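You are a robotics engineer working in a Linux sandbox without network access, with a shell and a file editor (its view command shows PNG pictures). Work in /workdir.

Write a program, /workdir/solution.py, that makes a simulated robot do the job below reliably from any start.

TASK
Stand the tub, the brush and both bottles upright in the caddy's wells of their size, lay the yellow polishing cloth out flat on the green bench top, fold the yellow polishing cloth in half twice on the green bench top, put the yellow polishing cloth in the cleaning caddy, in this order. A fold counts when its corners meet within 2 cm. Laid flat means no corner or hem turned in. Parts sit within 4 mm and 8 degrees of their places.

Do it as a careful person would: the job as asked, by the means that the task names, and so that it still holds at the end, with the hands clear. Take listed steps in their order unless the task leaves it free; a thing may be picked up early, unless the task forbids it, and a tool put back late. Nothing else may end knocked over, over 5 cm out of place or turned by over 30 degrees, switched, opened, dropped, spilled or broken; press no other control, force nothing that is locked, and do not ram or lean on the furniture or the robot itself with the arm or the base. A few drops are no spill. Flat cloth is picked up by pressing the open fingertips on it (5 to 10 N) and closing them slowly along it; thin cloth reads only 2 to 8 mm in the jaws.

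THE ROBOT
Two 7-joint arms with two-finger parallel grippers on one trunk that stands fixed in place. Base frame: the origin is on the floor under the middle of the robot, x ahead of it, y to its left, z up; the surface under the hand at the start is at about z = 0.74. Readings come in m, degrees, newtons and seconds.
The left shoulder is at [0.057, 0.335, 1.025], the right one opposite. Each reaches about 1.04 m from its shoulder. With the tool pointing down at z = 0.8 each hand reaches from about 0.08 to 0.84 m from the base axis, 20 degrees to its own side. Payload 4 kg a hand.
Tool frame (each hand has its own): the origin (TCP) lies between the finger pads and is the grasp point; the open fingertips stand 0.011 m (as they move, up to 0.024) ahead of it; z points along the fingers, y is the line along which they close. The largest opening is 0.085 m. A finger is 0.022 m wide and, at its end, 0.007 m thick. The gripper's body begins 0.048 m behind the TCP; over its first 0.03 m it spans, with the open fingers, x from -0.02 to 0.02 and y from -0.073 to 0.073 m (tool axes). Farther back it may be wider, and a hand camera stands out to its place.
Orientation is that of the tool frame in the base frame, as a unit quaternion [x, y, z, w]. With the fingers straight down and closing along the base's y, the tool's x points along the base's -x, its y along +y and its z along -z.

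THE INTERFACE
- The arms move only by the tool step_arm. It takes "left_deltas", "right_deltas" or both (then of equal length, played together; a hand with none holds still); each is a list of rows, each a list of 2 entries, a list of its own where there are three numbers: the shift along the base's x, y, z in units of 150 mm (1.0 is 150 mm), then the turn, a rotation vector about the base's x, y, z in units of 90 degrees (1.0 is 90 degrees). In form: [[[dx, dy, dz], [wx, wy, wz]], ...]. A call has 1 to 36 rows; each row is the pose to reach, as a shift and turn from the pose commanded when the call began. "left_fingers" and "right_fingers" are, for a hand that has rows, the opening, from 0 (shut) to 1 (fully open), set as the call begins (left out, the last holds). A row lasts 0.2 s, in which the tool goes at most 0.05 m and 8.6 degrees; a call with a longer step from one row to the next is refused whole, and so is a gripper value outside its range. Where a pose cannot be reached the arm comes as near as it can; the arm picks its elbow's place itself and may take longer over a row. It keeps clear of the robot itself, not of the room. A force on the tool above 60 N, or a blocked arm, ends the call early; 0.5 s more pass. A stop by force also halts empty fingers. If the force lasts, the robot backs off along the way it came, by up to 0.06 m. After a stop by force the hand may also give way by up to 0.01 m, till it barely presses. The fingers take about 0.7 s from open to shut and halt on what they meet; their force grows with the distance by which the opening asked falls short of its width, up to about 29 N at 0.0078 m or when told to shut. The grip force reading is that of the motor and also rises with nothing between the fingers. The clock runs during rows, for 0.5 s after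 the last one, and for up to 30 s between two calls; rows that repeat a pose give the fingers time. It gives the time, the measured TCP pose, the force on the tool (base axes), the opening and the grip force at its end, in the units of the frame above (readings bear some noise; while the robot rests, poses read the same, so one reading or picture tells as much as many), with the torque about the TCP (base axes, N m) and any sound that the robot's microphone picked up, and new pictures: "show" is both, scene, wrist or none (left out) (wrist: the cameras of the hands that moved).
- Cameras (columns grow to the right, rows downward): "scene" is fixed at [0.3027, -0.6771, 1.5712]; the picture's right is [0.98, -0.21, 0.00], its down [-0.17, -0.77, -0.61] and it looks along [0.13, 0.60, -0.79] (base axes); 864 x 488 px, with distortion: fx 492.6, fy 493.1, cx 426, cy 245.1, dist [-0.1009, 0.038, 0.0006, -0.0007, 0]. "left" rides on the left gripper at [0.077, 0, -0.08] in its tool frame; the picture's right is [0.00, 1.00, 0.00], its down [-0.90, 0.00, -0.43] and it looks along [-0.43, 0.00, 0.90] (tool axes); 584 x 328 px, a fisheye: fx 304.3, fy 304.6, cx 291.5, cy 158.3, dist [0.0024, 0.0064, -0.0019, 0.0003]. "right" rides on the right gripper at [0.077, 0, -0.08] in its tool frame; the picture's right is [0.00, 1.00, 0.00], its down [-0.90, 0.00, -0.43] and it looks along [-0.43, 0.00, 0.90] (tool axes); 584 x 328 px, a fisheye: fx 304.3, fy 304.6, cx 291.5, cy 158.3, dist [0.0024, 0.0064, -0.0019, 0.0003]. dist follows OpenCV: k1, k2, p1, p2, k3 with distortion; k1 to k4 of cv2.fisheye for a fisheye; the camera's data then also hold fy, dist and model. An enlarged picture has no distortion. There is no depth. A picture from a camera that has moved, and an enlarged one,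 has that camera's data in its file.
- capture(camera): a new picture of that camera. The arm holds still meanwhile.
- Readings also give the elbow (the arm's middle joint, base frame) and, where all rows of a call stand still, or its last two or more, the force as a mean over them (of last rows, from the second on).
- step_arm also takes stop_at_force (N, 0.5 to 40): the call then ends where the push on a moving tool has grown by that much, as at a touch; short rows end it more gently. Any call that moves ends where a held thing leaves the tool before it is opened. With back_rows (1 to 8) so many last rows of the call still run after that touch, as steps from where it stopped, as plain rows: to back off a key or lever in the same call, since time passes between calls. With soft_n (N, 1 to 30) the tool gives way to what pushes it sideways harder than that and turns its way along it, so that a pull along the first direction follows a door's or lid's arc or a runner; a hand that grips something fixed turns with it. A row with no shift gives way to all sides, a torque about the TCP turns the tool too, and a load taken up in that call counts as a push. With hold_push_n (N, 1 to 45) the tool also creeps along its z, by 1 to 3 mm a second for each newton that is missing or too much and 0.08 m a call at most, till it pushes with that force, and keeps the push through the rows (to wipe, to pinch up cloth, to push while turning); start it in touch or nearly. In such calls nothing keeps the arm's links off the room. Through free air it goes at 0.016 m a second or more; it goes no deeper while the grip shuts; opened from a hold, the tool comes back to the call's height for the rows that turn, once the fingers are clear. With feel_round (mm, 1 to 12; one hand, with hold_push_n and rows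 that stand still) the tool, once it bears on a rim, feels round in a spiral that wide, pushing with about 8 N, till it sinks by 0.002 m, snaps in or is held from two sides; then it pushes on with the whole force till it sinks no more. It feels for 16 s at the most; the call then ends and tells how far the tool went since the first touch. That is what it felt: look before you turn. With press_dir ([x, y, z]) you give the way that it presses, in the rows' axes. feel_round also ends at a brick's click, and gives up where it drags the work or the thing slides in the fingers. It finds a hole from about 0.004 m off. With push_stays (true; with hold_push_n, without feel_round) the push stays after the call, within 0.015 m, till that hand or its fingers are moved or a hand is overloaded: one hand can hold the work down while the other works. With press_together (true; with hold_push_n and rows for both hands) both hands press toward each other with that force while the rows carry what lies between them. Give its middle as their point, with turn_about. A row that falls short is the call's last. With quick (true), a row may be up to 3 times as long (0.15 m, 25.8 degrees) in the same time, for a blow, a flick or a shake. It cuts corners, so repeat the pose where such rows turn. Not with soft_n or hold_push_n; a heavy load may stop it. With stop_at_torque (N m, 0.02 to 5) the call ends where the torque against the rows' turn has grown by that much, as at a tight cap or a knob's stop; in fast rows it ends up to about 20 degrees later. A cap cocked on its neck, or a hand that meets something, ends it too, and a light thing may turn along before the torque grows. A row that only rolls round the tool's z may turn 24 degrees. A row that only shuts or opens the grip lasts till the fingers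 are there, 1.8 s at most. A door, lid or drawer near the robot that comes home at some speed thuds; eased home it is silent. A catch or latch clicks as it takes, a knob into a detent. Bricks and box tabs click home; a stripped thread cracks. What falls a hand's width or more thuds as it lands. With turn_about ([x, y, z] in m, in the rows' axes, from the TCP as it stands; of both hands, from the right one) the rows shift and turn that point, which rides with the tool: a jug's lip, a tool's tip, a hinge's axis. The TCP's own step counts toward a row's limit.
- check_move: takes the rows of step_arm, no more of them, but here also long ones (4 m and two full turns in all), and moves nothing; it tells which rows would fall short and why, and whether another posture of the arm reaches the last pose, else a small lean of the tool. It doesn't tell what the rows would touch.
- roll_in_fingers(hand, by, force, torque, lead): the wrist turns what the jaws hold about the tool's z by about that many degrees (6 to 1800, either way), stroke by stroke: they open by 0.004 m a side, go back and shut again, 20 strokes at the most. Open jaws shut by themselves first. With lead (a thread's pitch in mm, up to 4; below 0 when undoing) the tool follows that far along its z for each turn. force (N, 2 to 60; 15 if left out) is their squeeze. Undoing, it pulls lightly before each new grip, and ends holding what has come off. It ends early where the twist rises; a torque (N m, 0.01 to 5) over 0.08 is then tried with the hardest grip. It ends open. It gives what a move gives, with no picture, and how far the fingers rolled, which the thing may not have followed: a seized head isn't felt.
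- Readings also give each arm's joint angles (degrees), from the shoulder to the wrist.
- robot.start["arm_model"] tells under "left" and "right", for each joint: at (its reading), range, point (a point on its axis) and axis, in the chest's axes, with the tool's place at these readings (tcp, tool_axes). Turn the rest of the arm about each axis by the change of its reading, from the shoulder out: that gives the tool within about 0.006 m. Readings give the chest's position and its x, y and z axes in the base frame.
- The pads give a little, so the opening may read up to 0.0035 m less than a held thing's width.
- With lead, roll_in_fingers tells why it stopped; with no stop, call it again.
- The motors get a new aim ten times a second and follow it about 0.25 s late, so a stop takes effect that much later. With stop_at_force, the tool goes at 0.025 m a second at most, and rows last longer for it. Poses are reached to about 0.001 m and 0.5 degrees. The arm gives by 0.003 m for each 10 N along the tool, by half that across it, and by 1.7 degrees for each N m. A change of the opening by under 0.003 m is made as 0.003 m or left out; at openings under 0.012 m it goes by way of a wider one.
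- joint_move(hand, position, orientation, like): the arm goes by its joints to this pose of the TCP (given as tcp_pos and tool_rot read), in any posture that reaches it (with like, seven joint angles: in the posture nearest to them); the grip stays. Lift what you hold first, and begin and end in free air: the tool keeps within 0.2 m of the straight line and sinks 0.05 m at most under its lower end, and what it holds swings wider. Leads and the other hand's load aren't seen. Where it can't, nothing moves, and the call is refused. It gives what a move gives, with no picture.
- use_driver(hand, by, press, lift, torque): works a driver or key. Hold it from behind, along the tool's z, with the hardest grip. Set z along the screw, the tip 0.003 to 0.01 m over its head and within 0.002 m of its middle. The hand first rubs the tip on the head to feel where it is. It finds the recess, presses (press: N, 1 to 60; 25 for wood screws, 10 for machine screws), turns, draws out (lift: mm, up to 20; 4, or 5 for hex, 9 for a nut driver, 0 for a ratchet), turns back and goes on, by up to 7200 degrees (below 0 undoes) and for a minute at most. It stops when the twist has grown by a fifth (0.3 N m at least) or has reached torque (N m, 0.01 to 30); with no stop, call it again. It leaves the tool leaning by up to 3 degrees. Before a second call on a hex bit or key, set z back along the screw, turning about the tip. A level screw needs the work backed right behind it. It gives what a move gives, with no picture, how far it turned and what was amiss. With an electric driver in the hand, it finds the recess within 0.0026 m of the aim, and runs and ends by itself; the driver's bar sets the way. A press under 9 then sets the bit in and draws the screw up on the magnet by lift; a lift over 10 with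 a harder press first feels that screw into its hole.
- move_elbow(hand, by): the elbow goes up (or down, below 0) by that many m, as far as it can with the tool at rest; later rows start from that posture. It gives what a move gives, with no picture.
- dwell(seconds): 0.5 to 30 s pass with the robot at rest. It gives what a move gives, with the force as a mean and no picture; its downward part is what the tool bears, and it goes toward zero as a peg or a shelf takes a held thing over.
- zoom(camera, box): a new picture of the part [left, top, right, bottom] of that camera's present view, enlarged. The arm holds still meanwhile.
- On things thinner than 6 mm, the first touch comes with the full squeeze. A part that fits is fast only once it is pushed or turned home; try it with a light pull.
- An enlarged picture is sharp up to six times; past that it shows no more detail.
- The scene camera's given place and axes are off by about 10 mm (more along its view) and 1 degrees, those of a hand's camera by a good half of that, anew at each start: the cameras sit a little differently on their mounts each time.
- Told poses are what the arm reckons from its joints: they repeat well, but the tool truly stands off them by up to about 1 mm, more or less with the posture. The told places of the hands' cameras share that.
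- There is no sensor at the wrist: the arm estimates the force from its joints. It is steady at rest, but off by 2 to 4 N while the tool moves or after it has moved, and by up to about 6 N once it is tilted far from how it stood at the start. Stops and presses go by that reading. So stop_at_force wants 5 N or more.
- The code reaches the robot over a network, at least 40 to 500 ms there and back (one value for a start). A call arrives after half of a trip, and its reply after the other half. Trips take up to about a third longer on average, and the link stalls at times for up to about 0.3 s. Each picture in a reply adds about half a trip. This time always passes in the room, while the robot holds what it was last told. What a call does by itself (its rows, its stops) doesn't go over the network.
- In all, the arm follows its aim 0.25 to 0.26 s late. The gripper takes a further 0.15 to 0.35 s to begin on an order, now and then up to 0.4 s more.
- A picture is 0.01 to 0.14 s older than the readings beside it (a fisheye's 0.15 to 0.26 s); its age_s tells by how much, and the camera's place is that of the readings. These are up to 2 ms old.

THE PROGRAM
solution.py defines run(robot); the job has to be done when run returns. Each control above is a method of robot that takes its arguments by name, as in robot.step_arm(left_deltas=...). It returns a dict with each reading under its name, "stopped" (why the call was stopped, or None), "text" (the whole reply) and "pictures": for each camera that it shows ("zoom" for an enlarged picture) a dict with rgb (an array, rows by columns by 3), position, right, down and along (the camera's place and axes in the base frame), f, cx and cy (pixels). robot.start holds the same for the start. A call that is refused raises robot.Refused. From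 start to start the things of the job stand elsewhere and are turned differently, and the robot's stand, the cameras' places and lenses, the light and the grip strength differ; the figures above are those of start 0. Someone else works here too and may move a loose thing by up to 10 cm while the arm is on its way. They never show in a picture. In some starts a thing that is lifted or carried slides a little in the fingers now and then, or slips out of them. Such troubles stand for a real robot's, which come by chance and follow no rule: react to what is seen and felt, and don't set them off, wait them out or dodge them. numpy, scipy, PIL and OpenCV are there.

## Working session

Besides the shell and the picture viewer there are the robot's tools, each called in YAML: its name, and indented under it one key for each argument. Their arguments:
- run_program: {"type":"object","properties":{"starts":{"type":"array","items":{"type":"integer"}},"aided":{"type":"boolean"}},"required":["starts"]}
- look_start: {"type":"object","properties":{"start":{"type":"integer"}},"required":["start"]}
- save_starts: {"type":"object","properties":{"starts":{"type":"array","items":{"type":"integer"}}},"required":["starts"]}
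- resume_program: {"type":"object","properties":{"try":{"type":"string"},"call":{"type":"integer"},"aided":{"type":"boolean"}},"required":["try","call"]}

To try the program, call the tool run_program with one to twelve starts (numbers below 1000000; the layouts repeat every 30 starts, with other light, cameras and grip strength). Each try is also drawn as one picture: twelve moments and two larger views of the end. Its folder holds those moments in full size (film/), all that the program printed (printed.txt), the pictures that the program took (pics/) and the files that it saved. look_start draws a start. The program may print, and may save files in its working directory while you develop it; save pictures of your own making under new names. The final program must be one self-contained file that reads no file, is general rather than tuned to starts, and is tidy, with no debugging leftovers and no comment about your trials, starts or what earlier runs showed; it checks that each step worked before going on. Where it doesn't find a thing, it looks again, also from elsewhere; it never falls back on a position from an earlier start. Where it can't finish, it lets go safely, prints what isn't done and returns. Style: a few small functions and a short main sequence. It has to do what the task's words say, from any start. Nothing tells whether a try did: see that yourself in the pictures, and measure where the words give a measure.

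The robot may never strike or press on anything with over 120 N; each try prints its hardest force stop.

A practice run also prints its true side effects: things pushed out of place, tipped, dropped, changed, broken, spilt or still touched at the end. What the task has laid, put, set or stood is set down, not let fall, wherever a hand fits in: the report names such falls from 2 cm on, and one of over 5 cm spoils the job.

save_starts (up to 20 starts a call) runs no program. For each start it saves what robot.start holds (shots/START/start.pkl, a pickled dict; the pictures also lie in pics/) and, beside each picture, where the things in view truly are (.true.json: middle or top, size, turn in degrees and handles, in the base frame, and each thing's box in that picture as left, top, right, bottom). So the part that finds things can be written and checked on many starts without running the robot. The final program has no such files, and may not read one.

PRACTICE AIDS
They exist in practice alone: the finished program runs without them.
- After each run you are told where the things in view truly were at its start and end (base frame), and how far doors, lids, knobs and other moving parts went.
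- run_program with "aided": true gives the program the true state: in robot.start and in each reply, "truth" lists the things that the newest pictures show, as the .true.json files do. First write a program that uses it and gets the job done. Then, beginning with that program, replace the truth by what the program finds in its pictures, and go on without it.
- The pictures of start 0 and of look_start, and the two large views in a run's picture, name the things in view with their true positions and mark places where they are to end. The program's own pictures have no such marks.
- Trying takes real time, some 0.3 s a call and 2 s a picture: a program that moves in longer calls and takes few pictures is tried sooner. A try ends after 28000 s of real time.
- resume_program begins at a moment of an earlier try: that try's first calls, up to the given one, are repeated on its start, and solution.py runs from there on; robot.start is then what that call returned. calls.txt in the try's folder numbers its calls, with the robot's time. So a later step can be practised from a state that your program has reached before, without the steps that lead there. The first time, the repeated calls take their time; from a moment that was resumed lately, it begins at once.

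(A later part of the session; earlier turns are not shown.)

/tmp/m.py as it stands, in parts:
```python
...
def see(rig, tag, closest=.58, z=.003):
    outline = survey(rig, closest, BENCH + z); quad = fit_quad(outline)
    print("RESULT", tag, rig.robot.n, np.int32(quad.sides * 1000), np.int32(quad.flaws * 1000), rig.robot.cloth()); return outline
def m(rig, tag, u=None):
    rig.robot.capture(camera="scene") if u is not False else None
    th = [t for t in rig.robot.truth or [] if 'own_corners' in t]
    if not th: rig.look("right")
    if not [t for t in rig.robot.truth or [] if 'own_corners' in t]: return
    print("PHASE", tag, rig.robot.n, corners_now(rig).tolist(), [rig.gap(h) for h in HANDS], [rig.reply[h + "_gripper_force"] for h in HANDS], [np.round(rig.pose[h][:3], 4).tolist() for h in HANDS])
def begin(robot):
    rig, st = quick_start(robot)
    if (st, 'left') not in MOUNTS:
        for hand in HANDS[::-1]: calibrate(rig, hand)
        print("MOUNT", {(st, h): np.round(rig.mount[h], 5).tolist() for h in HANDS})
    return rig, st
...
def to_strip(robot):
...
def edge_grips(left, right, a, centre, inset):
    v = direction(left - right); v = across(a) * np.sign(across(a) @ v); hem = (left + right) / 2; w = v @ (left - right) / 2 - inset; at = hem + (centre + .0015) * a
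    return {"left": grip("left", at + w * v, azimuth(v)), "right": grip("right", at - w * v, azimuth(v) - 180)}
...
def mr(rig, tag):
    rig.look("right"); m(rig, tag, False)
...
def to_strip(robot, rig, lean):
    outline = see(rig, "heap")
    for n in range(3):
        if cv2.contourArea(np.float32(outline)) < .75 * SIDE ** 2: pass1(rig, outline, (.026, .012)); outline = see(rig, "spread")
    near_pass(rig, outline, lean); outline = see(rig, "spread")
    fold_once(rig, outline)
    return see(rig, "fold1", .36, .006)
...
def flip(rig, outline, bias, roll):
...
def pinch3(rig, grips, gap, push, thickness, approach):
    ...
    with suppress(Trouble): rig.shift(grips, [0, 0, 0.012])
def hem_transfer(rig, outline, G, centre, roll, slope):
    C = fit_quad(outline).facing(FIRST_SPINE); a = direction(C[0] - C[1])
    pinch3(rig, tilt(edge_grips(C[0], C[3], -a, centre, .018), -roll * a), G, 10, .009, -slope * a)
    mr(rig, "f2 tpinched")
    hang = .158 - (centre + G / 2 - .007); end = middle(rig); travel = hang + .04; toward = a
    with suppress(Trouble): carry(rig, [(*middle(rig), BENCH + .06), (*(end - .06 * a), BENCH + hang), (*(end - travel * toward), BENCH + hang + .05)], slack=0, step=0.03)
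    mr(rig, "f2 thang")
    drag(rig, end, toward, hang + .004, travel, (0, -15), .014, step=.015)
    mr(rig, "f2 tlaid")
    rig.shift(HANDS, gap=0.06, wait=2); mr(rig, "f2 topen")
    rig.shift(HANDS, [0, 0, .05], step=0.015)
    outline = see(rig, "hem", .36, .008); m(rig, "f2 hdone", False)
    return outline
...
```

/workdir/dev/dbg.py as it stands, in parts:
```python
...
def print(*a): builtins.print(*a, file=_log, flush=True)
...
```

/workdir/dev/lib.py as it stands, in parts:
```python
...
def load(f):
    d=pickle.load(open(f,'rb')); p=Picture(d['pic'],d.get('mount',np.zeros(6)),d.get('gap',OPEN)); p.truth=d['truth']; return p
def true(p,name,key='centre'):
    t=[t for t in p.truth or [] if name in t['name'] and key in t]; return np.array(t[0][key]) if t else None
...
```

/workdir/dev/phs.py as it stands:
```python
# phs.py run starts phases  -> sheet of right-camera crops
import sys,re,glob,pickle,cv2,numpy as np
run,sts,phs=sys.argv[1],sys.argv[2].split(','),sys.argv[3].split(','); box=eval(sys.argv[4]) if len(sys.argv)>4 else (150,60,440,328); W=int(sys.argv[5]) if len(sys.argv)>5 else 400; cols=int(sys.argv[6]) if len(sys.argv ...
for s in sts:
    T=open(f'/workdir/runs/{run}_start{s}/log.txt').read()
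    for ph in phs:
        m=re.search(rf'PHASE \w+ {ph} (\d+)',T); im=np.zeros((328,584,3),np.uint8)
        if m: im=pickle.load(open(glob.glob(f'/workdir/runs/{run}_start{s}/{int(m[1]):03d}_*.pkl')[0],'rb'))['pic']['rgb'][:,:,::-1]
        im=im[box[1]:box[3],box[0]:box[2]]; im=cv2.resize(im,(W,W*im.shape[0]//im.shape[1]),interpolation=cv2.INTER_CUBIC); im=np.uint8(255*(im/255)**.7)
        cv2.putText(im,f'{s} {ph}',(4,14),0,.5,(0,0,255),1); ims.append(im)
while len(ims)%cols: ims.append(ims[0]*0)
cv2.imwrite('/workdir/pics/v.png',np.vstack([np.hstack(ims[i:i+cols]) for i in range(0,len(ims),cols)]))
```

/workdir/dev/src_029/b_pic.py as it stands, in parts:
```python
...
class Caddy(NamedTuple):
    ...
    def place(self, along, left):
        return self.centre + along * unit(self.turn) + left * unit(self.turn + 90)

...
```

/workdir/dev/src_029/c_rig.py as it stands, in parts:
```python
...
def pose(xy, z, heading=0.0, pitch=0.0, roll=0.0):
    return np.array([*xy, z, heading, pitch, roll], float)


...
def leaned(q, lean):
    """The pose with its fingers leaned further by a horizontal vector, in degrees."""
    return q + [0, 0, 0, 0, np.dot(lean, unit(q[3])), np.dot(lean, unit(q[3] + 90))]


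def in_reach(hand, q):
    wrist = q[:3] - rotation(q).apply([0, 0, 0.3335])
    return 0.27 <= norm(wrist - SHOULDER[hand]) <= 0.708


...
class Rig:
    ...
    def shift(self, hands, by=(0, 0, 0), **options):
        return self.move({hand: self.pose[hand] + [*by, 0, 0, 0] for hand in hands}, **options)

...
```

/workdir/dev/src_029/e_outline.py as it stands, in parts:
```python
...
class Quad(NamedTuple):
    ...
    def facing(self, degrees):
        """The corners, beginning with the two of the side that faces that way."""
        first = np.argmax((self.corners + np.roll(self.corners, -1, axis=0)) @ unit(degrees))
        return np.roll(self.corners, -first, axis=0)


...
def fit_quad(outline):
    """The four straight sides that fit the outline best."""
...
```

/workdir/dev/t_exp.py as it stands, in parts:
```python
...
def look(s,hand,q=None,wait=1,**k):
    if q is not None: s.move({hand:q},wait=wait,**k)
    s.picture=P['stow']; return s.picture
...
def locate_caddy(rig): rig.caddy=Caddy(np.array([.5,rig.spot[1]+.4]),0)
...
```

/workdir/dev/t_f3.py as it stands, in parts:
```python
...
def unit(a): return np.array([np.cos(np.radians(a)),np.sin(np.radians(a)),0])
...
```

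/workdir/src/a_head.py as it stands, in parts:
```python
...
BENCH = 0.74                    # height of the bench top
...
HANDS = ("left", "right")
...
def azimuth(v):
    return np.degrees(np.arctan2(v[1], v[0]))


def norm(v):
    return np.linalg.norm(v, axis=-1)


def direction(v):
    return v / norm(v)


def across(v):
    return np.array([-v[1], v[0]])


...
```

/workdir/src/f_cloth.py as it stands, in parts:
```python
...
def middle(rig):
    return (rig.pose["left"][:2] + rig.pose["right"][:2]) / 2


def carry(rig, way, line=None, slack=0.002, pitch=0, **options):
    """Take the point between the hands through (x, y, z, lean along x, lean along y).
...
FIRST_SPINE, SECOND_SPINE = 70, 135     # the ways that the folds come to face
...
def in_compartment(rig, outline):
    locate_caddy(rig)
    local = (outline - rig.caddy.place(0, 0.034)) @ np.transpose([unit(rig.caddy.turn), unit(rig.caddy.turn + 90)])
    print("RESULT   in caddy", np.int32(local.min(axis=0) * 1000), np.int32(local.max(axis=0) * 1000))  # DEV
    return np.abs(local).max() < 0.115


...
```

View /workdir/pics/v.png

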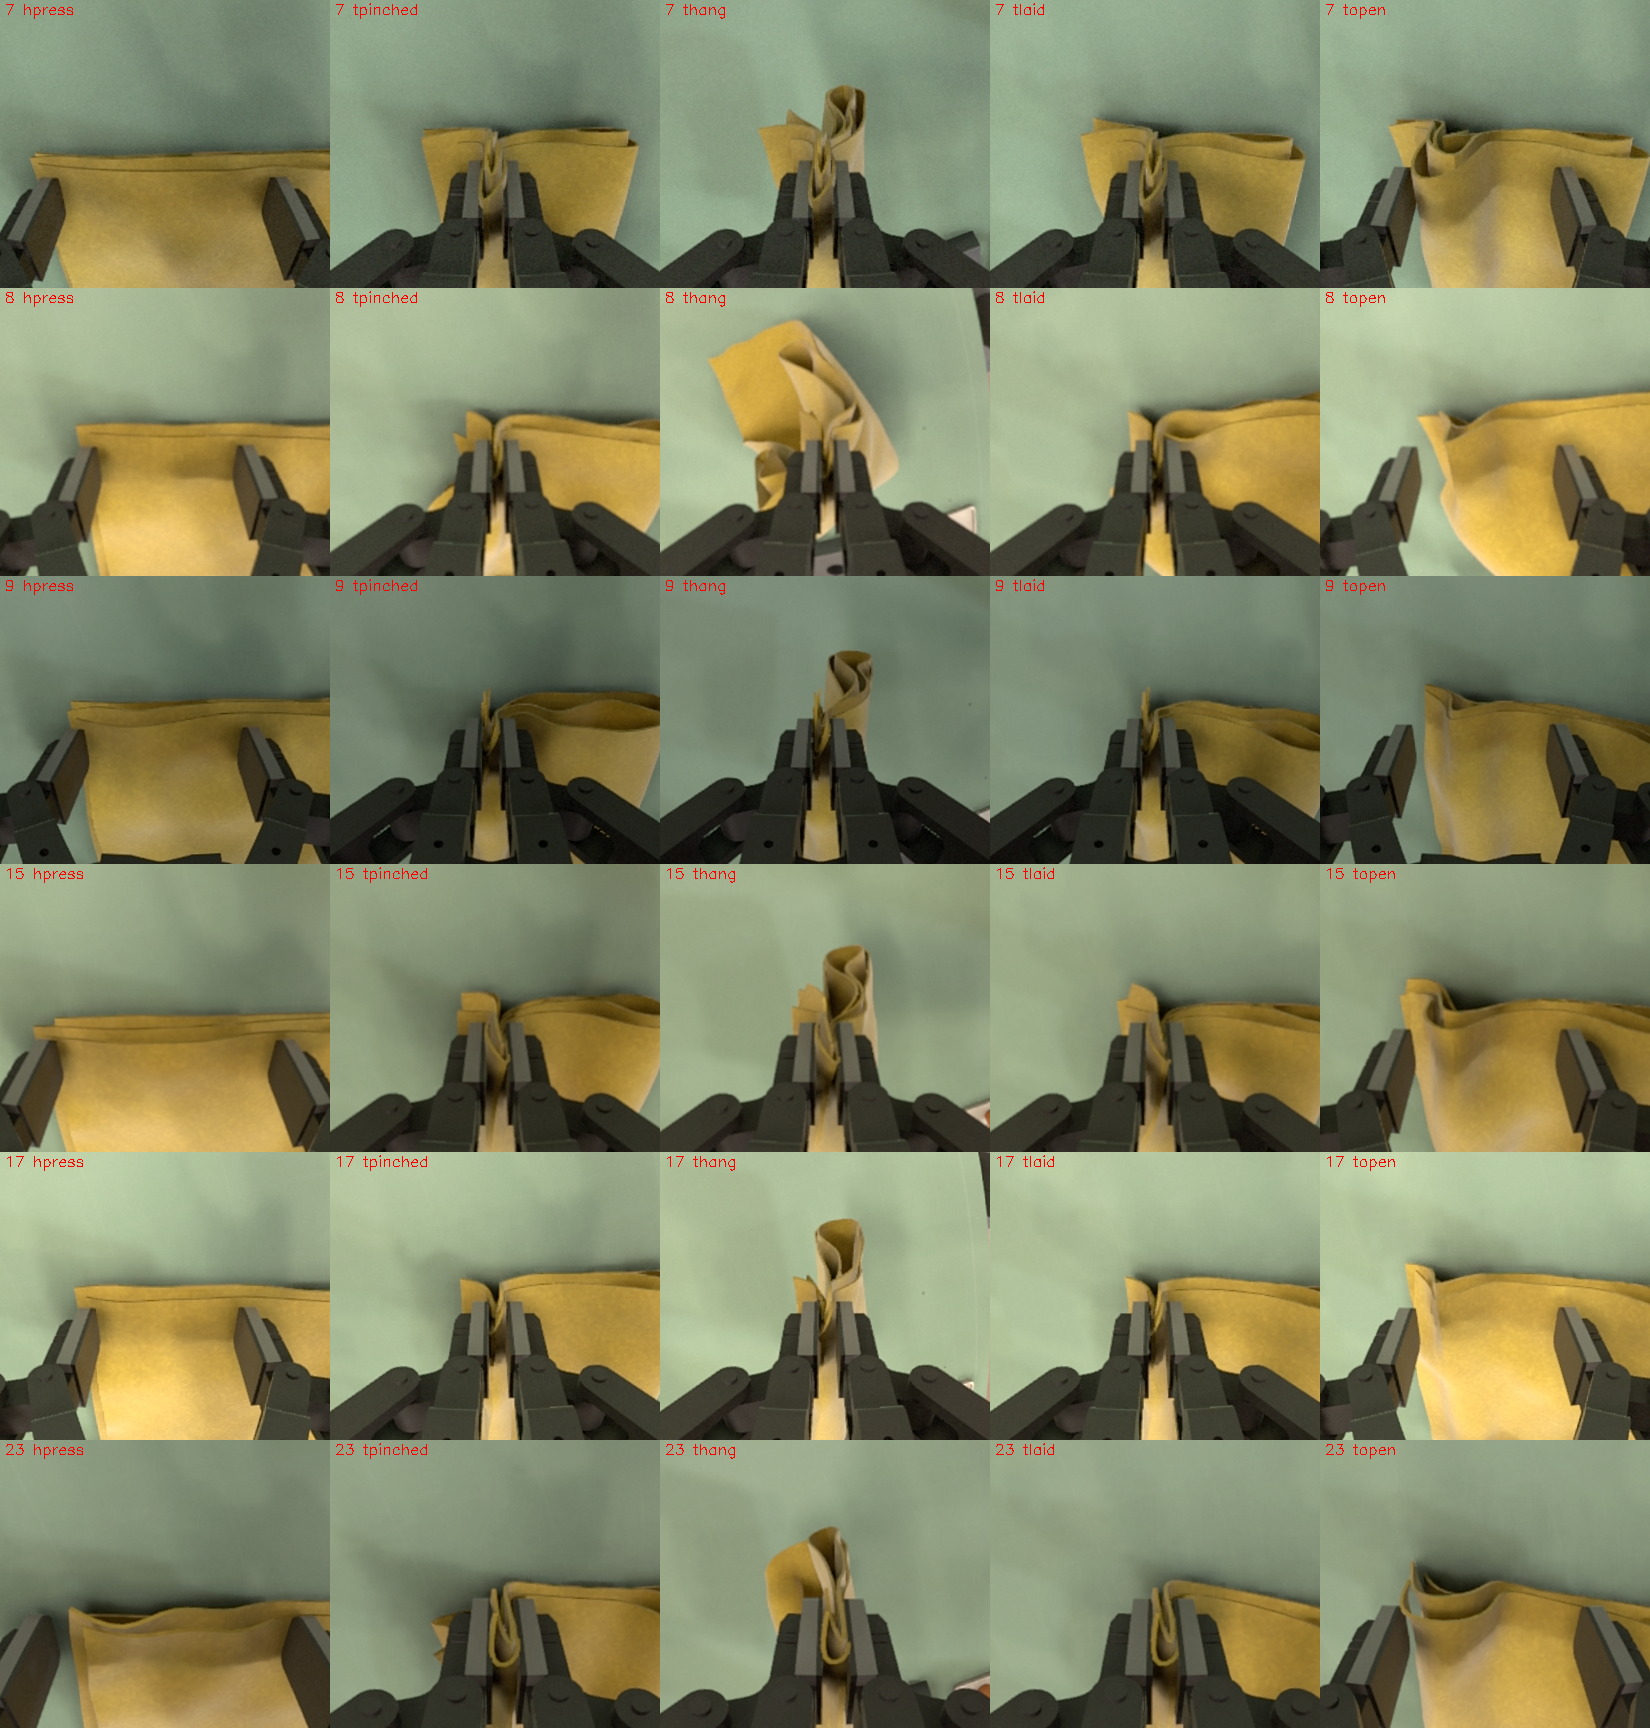

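```bash
cd /workdir; cat dev/lib.py | head -30; cat > /tmp/r.py <<'E'
import sys,glob,json,re,pickle
exec(open('/workdir/src/a_head.py').read()+open('/workdir/src/c_rig.py').read())
L={}
for f in glob.glob('/workdir/shots/*/**/*scene*.true.json',recursive=True):
    s=int(f.split('/')[3]); T=json.load(open(f)); T=T['things'] if isinstance(T,dict) else T
    c=[t for t in T if t['name']=='cleaning caddy' and 'centre' in t]
    if c: L[s%30]=c[0]['centre'][:2]
print(len(L))
for s,c in sorted(L.items(),key=lambda kv:-norm(np.array(kv[1])-[.057,-.335])):
    out=[]
    for dx in (-.01,.02):
      for p in (8,0,-8):
        xy=np.array(c)+[dx,.044-.06]
        f=next((f for f in np.arange(-10,60,.5) if in_reach('right',leaned(pose(xy,.752,-90,p),[f,0]))),99)
        out.append(f)
    print(s,np.round(c,3),out)
E
python3 /tmp/r.py
```

```text
import pickle,glob,sys,os,builtins
exec(''.join(open(f).read() for f in sorted(glob.glob('/workdir/src/[a-z]_*.py'))))
np.set_printoptions(precision=4,suppress=True,linewidth=200)
def load(f):
    d=pickle.load(open(f,'rb')); p=Picture(d['pic'],d.get('mount',np.zeros(6)),d.get('gap',OPEN)); p.truth=d['truth']; return p
def true(p,name,key='centre'):
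    t=[t for t in p.truth or [] if name in t['name'] and key in t]; return np.array(t[0][key]) if t else None
def sheet(ims,c,out='/workdir/pics/v.png'):
    ims=list(ims)
    while len(ims)%c: ims.append(ims[0]*0)
    cv2.imwrite(out,np.vstack([np.hstack(ims[i:i+c]) for i in range(0,len(ims),c)]))
30
23 [0.505 0.27 ] [np.float64(23.0), np.float64(8.5), np.float64(-2.0), np.float64(28.5), np.float64(14.0), np.float64(3.0)]
29 [0.545 0.229] [np.float64(17.0), np.float64(6.0), np.float64(-3.0), np.float64(22.5), np.float64(11.0), np.float64(2.5)]
11 [0.555 0.22 ] [np.float64(16.5), np.float64(6.0), np.float64(-3.0), np.float64(22.0), np.float64(11.0), np.float64(2.5)]
17 [0.543 0.221] [np.float64(14.5), np.float64(4.0), np.float64(-4.5), np.float64(20.0), np.float64(9.0), np.float64(0.5)]
8 [0.6   0.162] [np.float64(11.5), np.float64(3.0), np.float64(-4.0), np.float64(16.5), np.float64(8.5), np.float64(1.5)]
6 [0.549 0.18 ] [np.float64(6.0), np.float64(-2.5), np.float64(-10.0), np.float64(11.5), np.float64(2.5), np.float64(-5.0)]
10 [0.437 0.266] [np.float64(9.5), np.float64(-4.0), np.float64(-10.0), np.float64(15.0), np.float64(1.0), np.float64(-9.5)]
28 [0.546 0.179] [np.float64(5.5), np.float64(-3.5), np.float64(-10.0), np.float64(10.5), np.float64(2.0), np.float64(-5.5)]
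5 [0.555 0.17 ] [np.float64(5.0), np.float64(-3.5), np.float64(-10.0), np.float64(10.5), np.float64(2.0), np.float64(-5.5)]
3 [0.553 0.17 ] [np.float64(5.0), np.float64(-3.5), np.float64(-10.0), np.float64(10.0), np.float64(1.5), np.float64(-5.5)]
20 [0.499 0.206] [np.float64(3.5), np.float64(-6.5), np.float64(-10.0), np.float64(8.5), np.float64(-1.5), np.float64(-9.5)]
26 [0.549 0.141] [np.float64(-1.5), np.float64(-9.0), np.float64(-10.0), np.float64(4.0), np.float64(-3.5), np.float64(-10.0)]
19 [0.545 0.138] [np.float64(-2.5), np.float64(-10.0), np.float64(-10.0), np.float64(2.5), np.float64(-5.0), np.float64(-10.0)]
18 [0.495 0.184] [np.float64(-2.5), np.float64(-10.0), np.float64(-10.0), np.float64(3.0), np.float64(-6.0), np.float64(-10.0)]
12 [0.443 0.207] [np.float64(-6.0), np.float64(-10.0), np.float64(-10.0), np.float64(-1.0), np.float64(-10.0), np.float64(-10.0)]
21 [0.541 0.121] [np.float64(-6.5), np.float64(-10.0), np.float64(-10.0), np.float64(-1.0), np.float64(-8.0), np.float64(-10.0)]
9 [0.502 0.157] [np.float64(-6.5), np.float64(-10.0), np.float64(-10.0), np.float64(-1.5), np.float64(-9.5), np.float64(-10.0)]
13 [0.495 0.158] [np.float64(-7.5), np.float64(-10.0), np.float64(-10.0), np.float64(-2.5), np.float64(-10.0), np.float64(-10.0)]
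16 [0.449 0.189] [np.float64(-9.5), np.float64(-10.0), np.float64(-10.0), np.float64(-4.0), np.float64(-10.0), np.float64(-10.0)]
0 [0.538 0.09 ] [np.float64(-10.0), np.float64(-10.0), np.float64(-10.0), np.float64(-6.5), np.float64(-10.0), np.float64(-10.0)]
22 [0.454 0.161] [np.float64(-10.0), np.float64(-10.0), np.float64(-10.0), np.float64(-9.0), np.float64(-10.0), np.float64(-10.0)]
7 [0.44  0.168] [np.float64(-10.0), np.float64(-10.0), np.float64(-10.0), np.float64(-10.0), np.float64(-10.0), np.float64(-10.0)]
15 [0.499 0.114] [np.float64(-10.0), np.float64(-10.0), np.float64(-10.0), np.float64(-9.5), np.float64(-10.0), np.float64(-10.0)]
24 [0.54  0.059] [np.float64(-10.0), np.float64(-10.0), np.float64(-10.0), np.float64(-10.0), np.float64(-10.0), np.float64(-10.0)]
2 [0.489 0.108] [np.float64(-10.0), np.float64(-10.0), np.float64(-10.0), np.float64(-10.0), np.float64(-10.0), np.float64(-10.0)]
25 [0.496 0.08 ] [np.float64(-10.0), np.float64(-10.0), np.float64(-10.0), np.float64(-10.0), np.float64(-10.0), np.float64(-10.0)]
27 [0.45  0.105] [np.float64(-10.0), np.float64(-10.0), np.float64(-10.0), np.float64(-10.0), np.float64(-10.0), np.float64(-10.0)]
1 [0.447 0.107] [np.float64(-10.0), np.float64(-10.0), np.float64(-10.0), np.float64(-10.0), np.float64(-10.0), np.float64(-10.0)]
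14 [0.444 0.074] [np.float64(-10.0), np.float64(-10.0), np.float64(-10.0), np.float64(-10.0), np.float64(-10.0), np.float64(-10.0)]
4 [0.44  0.063] [np.float64(-10.0), np.float64(-10.0), np.float64(-10.0), np.float64(-10.0), np.float64(-10.0), np.float64(-10.0)]
```

```bash
cd /workdir; python3 dev/phs.py 039 7,9,15,17,11,12,13 done,hdone "(160,20,430,250)" 400 4
```

```text
(no output)
```

View /workdir/pics/v.png

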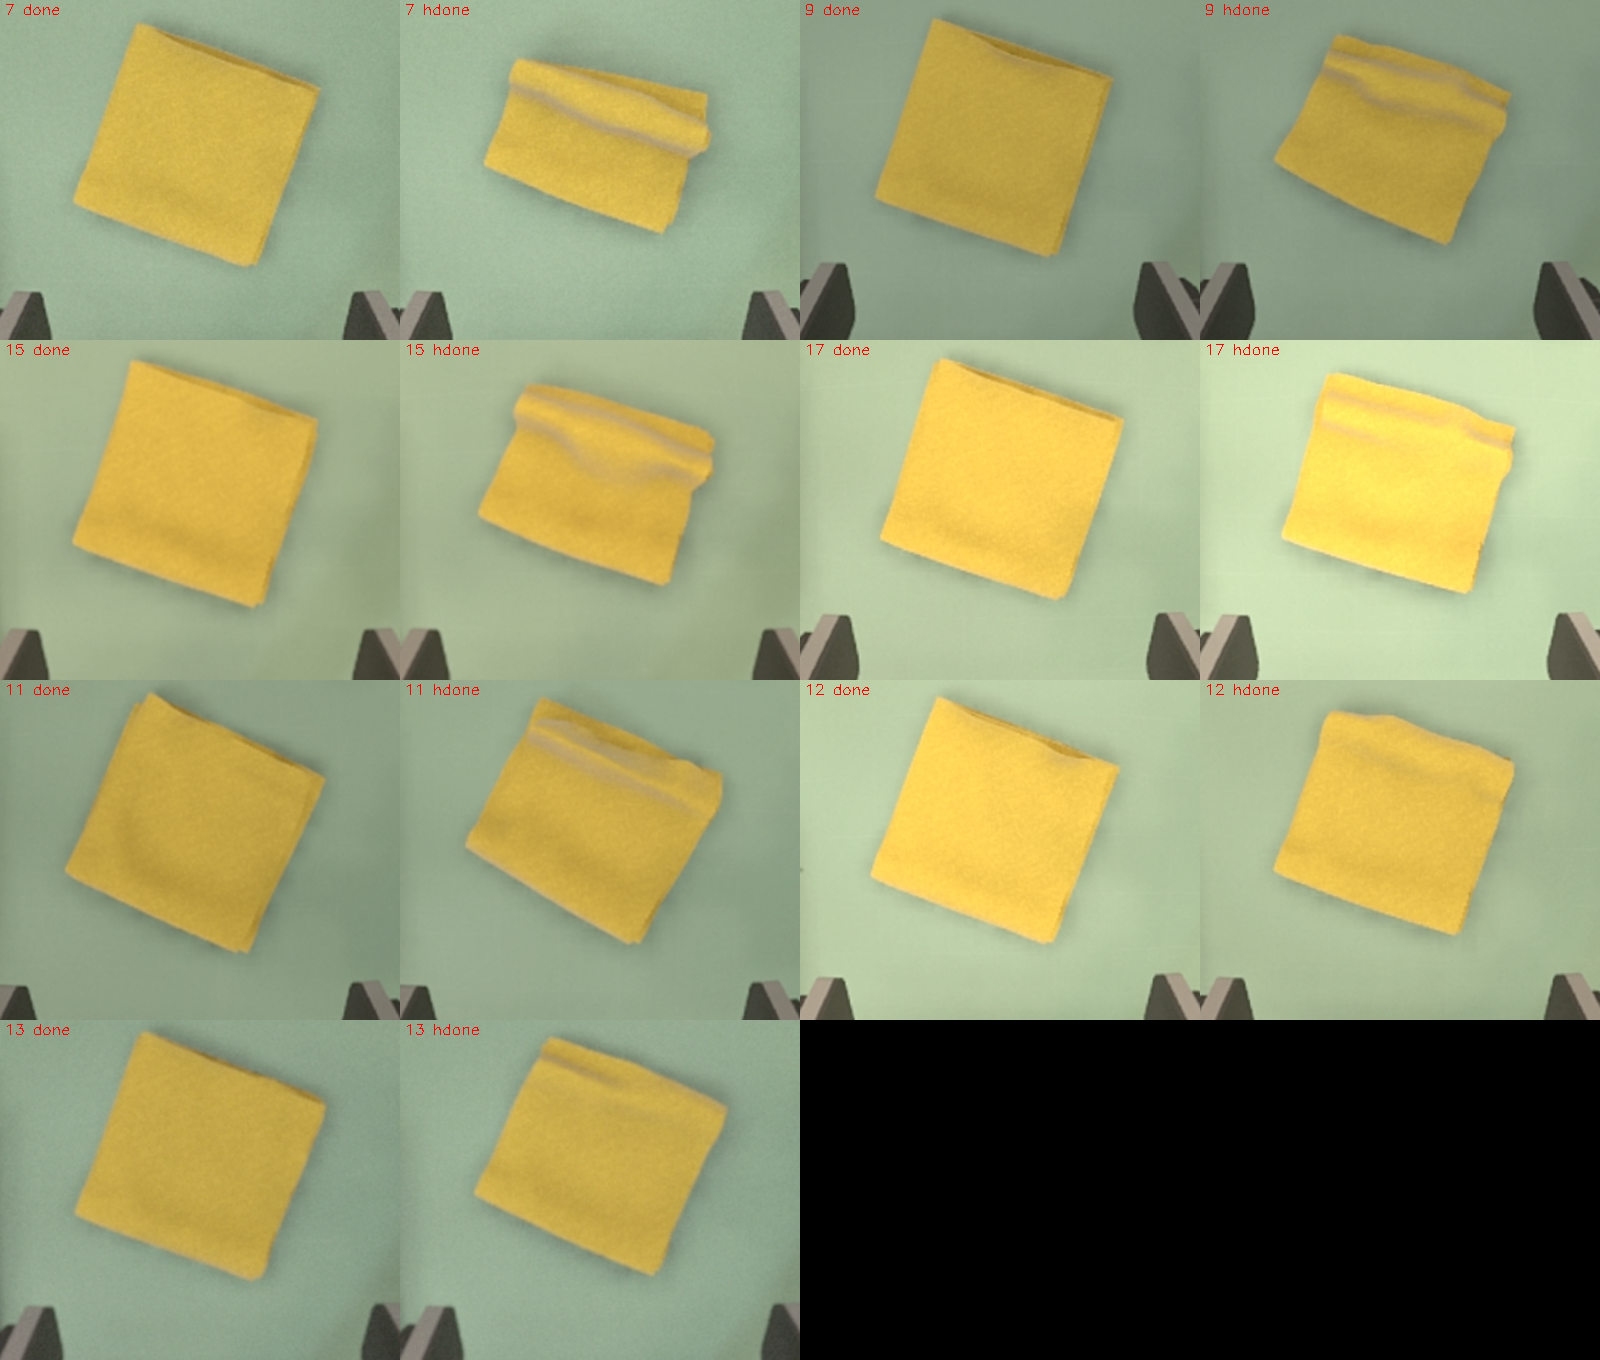

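```bash
cd /workdir
python3 - <<'E'
s=open('dev/e26.py').read()
head=s[:s.index('def hem_transfer')]
rest='''def hem_stow(rig, outline, G, centre, lean, height, opening):
    C = fit_quad(outline).facing(FIRST_SPINE); a = direction(C[0] - C[1]); v = across(a); locate_caddy(rig)
    grips = edge_grips(C[0] - .008 * v, C[3], -a, centre, .018)
    print("RESULT   hem grips", [np.round(q, 3).tolist() for q in grips.values()])
    pinch3(rig, grips, G, 10, .009, -.022 * a)
    rig.look("left"); m(rig, "f2 lpinched", False); mr(rig, "f2 tpinched")
    toward = unit(rig.caddy.turn); hang = .158 - (centre + G / 2 - .007) + .004; end = rig.caddy.place(hang - .082, .04); travel = hang + .016; side = -8 * across(toward)
    with suppress(Trouble): carry(rig, [(*middle(rig), BENCH + .04), (*(middle(rig) - .04 * a), BENCH + hang - .01), (*(middle(rig) - .07 * a), .93)], slack=0, step=0.025)
    mr(rig, "f2 tlift")
    carry(rig, [(*middle(rig), .95), (*(end - travel * toward), .95)], azimuth(toward) + 90, slack=0, step=0.03)
    mr(rig, "f2 thang")
    profile = ((0, hang + 0.045, 0), (0, hang + 0.012, 0), (0.3, hang - 0.012, 0), (0.5, 0.8 * hang, .3), (0.8, hang / 4 + height / 2, 1), (0.94, height + .008, 1), (1, height, 1))
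    carry(rig, [(*(end - toward * travel * (1 - part)), BENCH + z, *((side + lean * toward) * s)) for part, z, s in profile], slack=0, step=.015)
    mr(rig, "f2 tlaid")
    if lean: rig.shift(HANDS, gap=opening, wait=2)
    else:
        rig.shift(HANDS, hold_push_n=6, press_dir=[0, 0, -1], wait=3)
        rig.shift(HANDS, [*(G / 2 * toward), 0], hold_push_n=6, press_dir=[0, 0, -1], gap=G, step=.011, wait=1)
    mr(rig, "f2 topen")
    rig.shift(HANDS, [0, 0, .05], step=0.015)
    outline = see(rig, "stow", .36, .012); m(rig, "f2 tdone", False)
    in_compartment(rig, outline)
def run(robot):
    rig, st = begin(robot)
    g = ((.06, .037), (.07, .043)); r = ((0, .016, 0), (25, .021, .06), (35, .029, .05))
    i, j = {4: (0, 0), 7: (1, 0), 9: (0, 0), 12: (1, 0), 5: (0, 1), 6: (1, 1), 8: (0, 1), 13: (1, 1), 11: (0, 2), 15: (1, 2), 17: (1, 2), 23: (0, 2)}[st]
    print("RESULT variant", g[i], r[j])
    outline = to_strip(robot, rig, 15)
    flip(rig, outline, .005, 1.5)
    outline = see(rig, "fold2", .36, .008); m(rig, "f2 done", False)
    hem_stow(rig, outline, *g[i], *r[j])
'''
open('dev/e27.py','w').write(head+rest)
E
cat dev/common.py dev/e27.py > /tmp/e.py; ST='(4,8,23)' python3 dev/t_exp.py /tmp/e.py 2>&1 | cut -c1-40,120-300 | tail -12; cat dev/known.py dev/common.py dev/e27.py > /tmp/m.py; dev/build.sh /tmp/m.py; cat dev/t_exp.py; cat dev/mock.py
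```

```text
PHASE f2 done 0 [[0.0, 0.0, 0.0], [0.0, , 0.5, 1.02], [0.4474, -0.235, 1.1977]]
RESULT   hem grips [[0.59, -0.263, 0.74,
PHASE f2 hpress 0 [[0.0, 0.0, 0.0], [0.001, -0.2625, 0.7437], [0.5068, -0.3444, 0.7437]]
PHASE f2 lpinched 0 [[0.0, 0.0, 0.0], [05901, -0.2625, 0.7557], [0.5068, -0.3444, 0.7557]]
PHASE f2 tpinched 0 [[0.0, 0.0, 0.0], [05901, -0.2625, 0.7557], [0.5068, -0.3444, 0.7557]]
PHASE f2 tlift 0 [[0.0, 0.0, 0.0], [0.0,, -0.2126, 0.93], [0.4577, -0.2945, 0.93]]
PHASE f2 thang 0 [[0.0, 0.0, 0.0], [0.0,, 0.2634, 0.95], [0.402, 0.1466, 0.95]]
PHASE f2 tlaid 0 [[0.0, 0.0, 0.0], [0.0, 0.2634, 0.769], [0.52, 0.1466, 0.769]]
PHASE f2 topen 0 [[0.0, 0.0, 0.0], [0.0, 0.2634, 0.769], [0.52, 0.1466, 0.769]]
PHASE f2 tdone 0 [[0.0, 0.0, 0.0], [0.0,5, 0.5, 1.02], [0.4474, -0.235, 1.1977]]
RESULT   in caddy [-112 -134] [65 48]
time 122.59999999999998 {'pinch': np.flofloat64(0.049), 'stroke': np.float64(0.046), 'pinch3': np.float64(0.054), 'hem_stow': np.float64(0.045)}
# crash test of an experiment file with canned outlines
import sys; exp=sys.argv[1]; sys.argv=['x']; __name__='m'
exec(open('/workdir/dev/t_cloth.py').read()); exec(open('/workdir/dev/mock.py').read().split("    def capture")[0])
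class M2(Mock):
    n=0; truth=[{'own_corners':np.zeros((4,3))}]
    def cloth(s): return ''
    def dwell(s,**k): return dict(s.r)
    def capture(s,**k): return {}
    def step_arm(s,**k):
        r=Mock.step_arm(s,**k); r['left_finger_gap']=r['right_finger_gap']=.003; return r
exec(open('/workdir/dev/known.py').read()); exec(open(exp).read())
P={n:load(f'/workdir/runs/028_start105/{k:03d}_search.pkl') for n,k in dict(heap=30,pass1=31,spread=32,smooth=33,fold1=35,fold2=38,stow=42).items()}
def see(rig,tag,*a,**k):
    rig.rise(); rig.park('left'); rig.swing('right',viewpoint('right',rig.spot,.58)); rig.spot=np.array([.49,-.235]); return trace_cloth(P.get(tag,P['smooth']),.743)[0]
def look(s,hand,q=None,wait=1,**k):
    if q is not None: s.move({hand:q},wait=wait,**k)
    s.picture=P['stow']; return s.picture
Rig.look=look
def locate_caddy(rig): rig.caddy=Caddy(np.array([.5,rig.spot[1]+.4]),0)
_note=Rig.note; worst={}
def body(q):
    g=np.array([(x,y,z) for x in(-.02,.02) for y in(-.06,-.03,0,.03,.06) for z in(-.05,-.075)]+[(.037*np.cos(a),.037*np.sin(a),z) for a in np.arange(0,6.2,.8) for z in (-.1,-.14)]+[(.095,y,-.085) for y in(-.02,.02)])
    return tcp(q)+rotation(q).apply(g)
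def note(s,r):
    _note(s,r); d=norm(body(s.pose['left'])[:,None]-body(s.pose['right'])).min(); f=sys._getframe(2).f_code.co_name
    if f=='shift': f=sys._getframe(3).f_code.co_name
    worst[f]=min(worst.get(f,9),round(d,3))
Rig.note=note
for st in eval(os.environ.get("ST","(3,5,6,7)")):
    worst.clear(); robot=M2(f'x_start{st}'); run(robot); print('time',robot.t,{k:v for k,v in worst.items() if v<.06})
# kinematic stand-in for the robot: checks row limits and crashes of an experiment, nothing else
import sys,os,pickle,json,glob,numpy as np
from scipy.spatial.transform import Rotation as Rot
class Refused(Exception): pass
class Mock:
    Refused=Refused
    def __init__(s,run):
        st=int(run.split('start')[-1]); s.run=run; s.start=pickle.load(open(f'/workdir/shots/{st%30}/start.pkl','rb')); s.r={k:v for k,v in s.start.items() if k!='pictures'}
        t=json.load(open(glob.glob(f'/workdir/shots/{st%30}/pics/*scene*.true.json')[0])); s.start['truth']=t if isinstance(t,list) else t['things']; s.r['text']=''; s.r['stopped']=None; s.t=0
    def joint_move(s,hand,position,orientation,like=None):
        s.r[hand+'_tcp_pos']=np.array(position); s.r[hand+'_tool_rot']=np.array(orientation); return dict(s.r)
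    def step_arm(s,**k):
        for h in('left','right'):
            if h+'_deltas' not in k: continue
            d=np.array(k[h+'_deltas']); assert 1<=len(d)<=36
            P=np.vstack([[0,0,0],d[:,0]*.15]); Q=Rot.from_rotvec(np.vstack([[0,0,0],d[:,1]*np.pi/2]))
            a=np.linalg.norm(np.diff(P,axis=0),axis=1).max(); b=np.degrees((Q[1:]*Q[:-1].inv()).magnitude()).max()
            if a>.05 or b>8.6: raise Refused(f'{h} {a} {b}')
            s.r[h+'_tcp_pos']=s.r[h+'_tcp_pos']+P[-1]; s.r[h+'_tool_rot']=(Q[-1]*Rot.from_quat(s.r[h+'_tool_rot'])).as_quat(); n=len(d)
        s.t+=n*.2+.5; s.r['t']=round(s.t,1); return dict(s.r)
```

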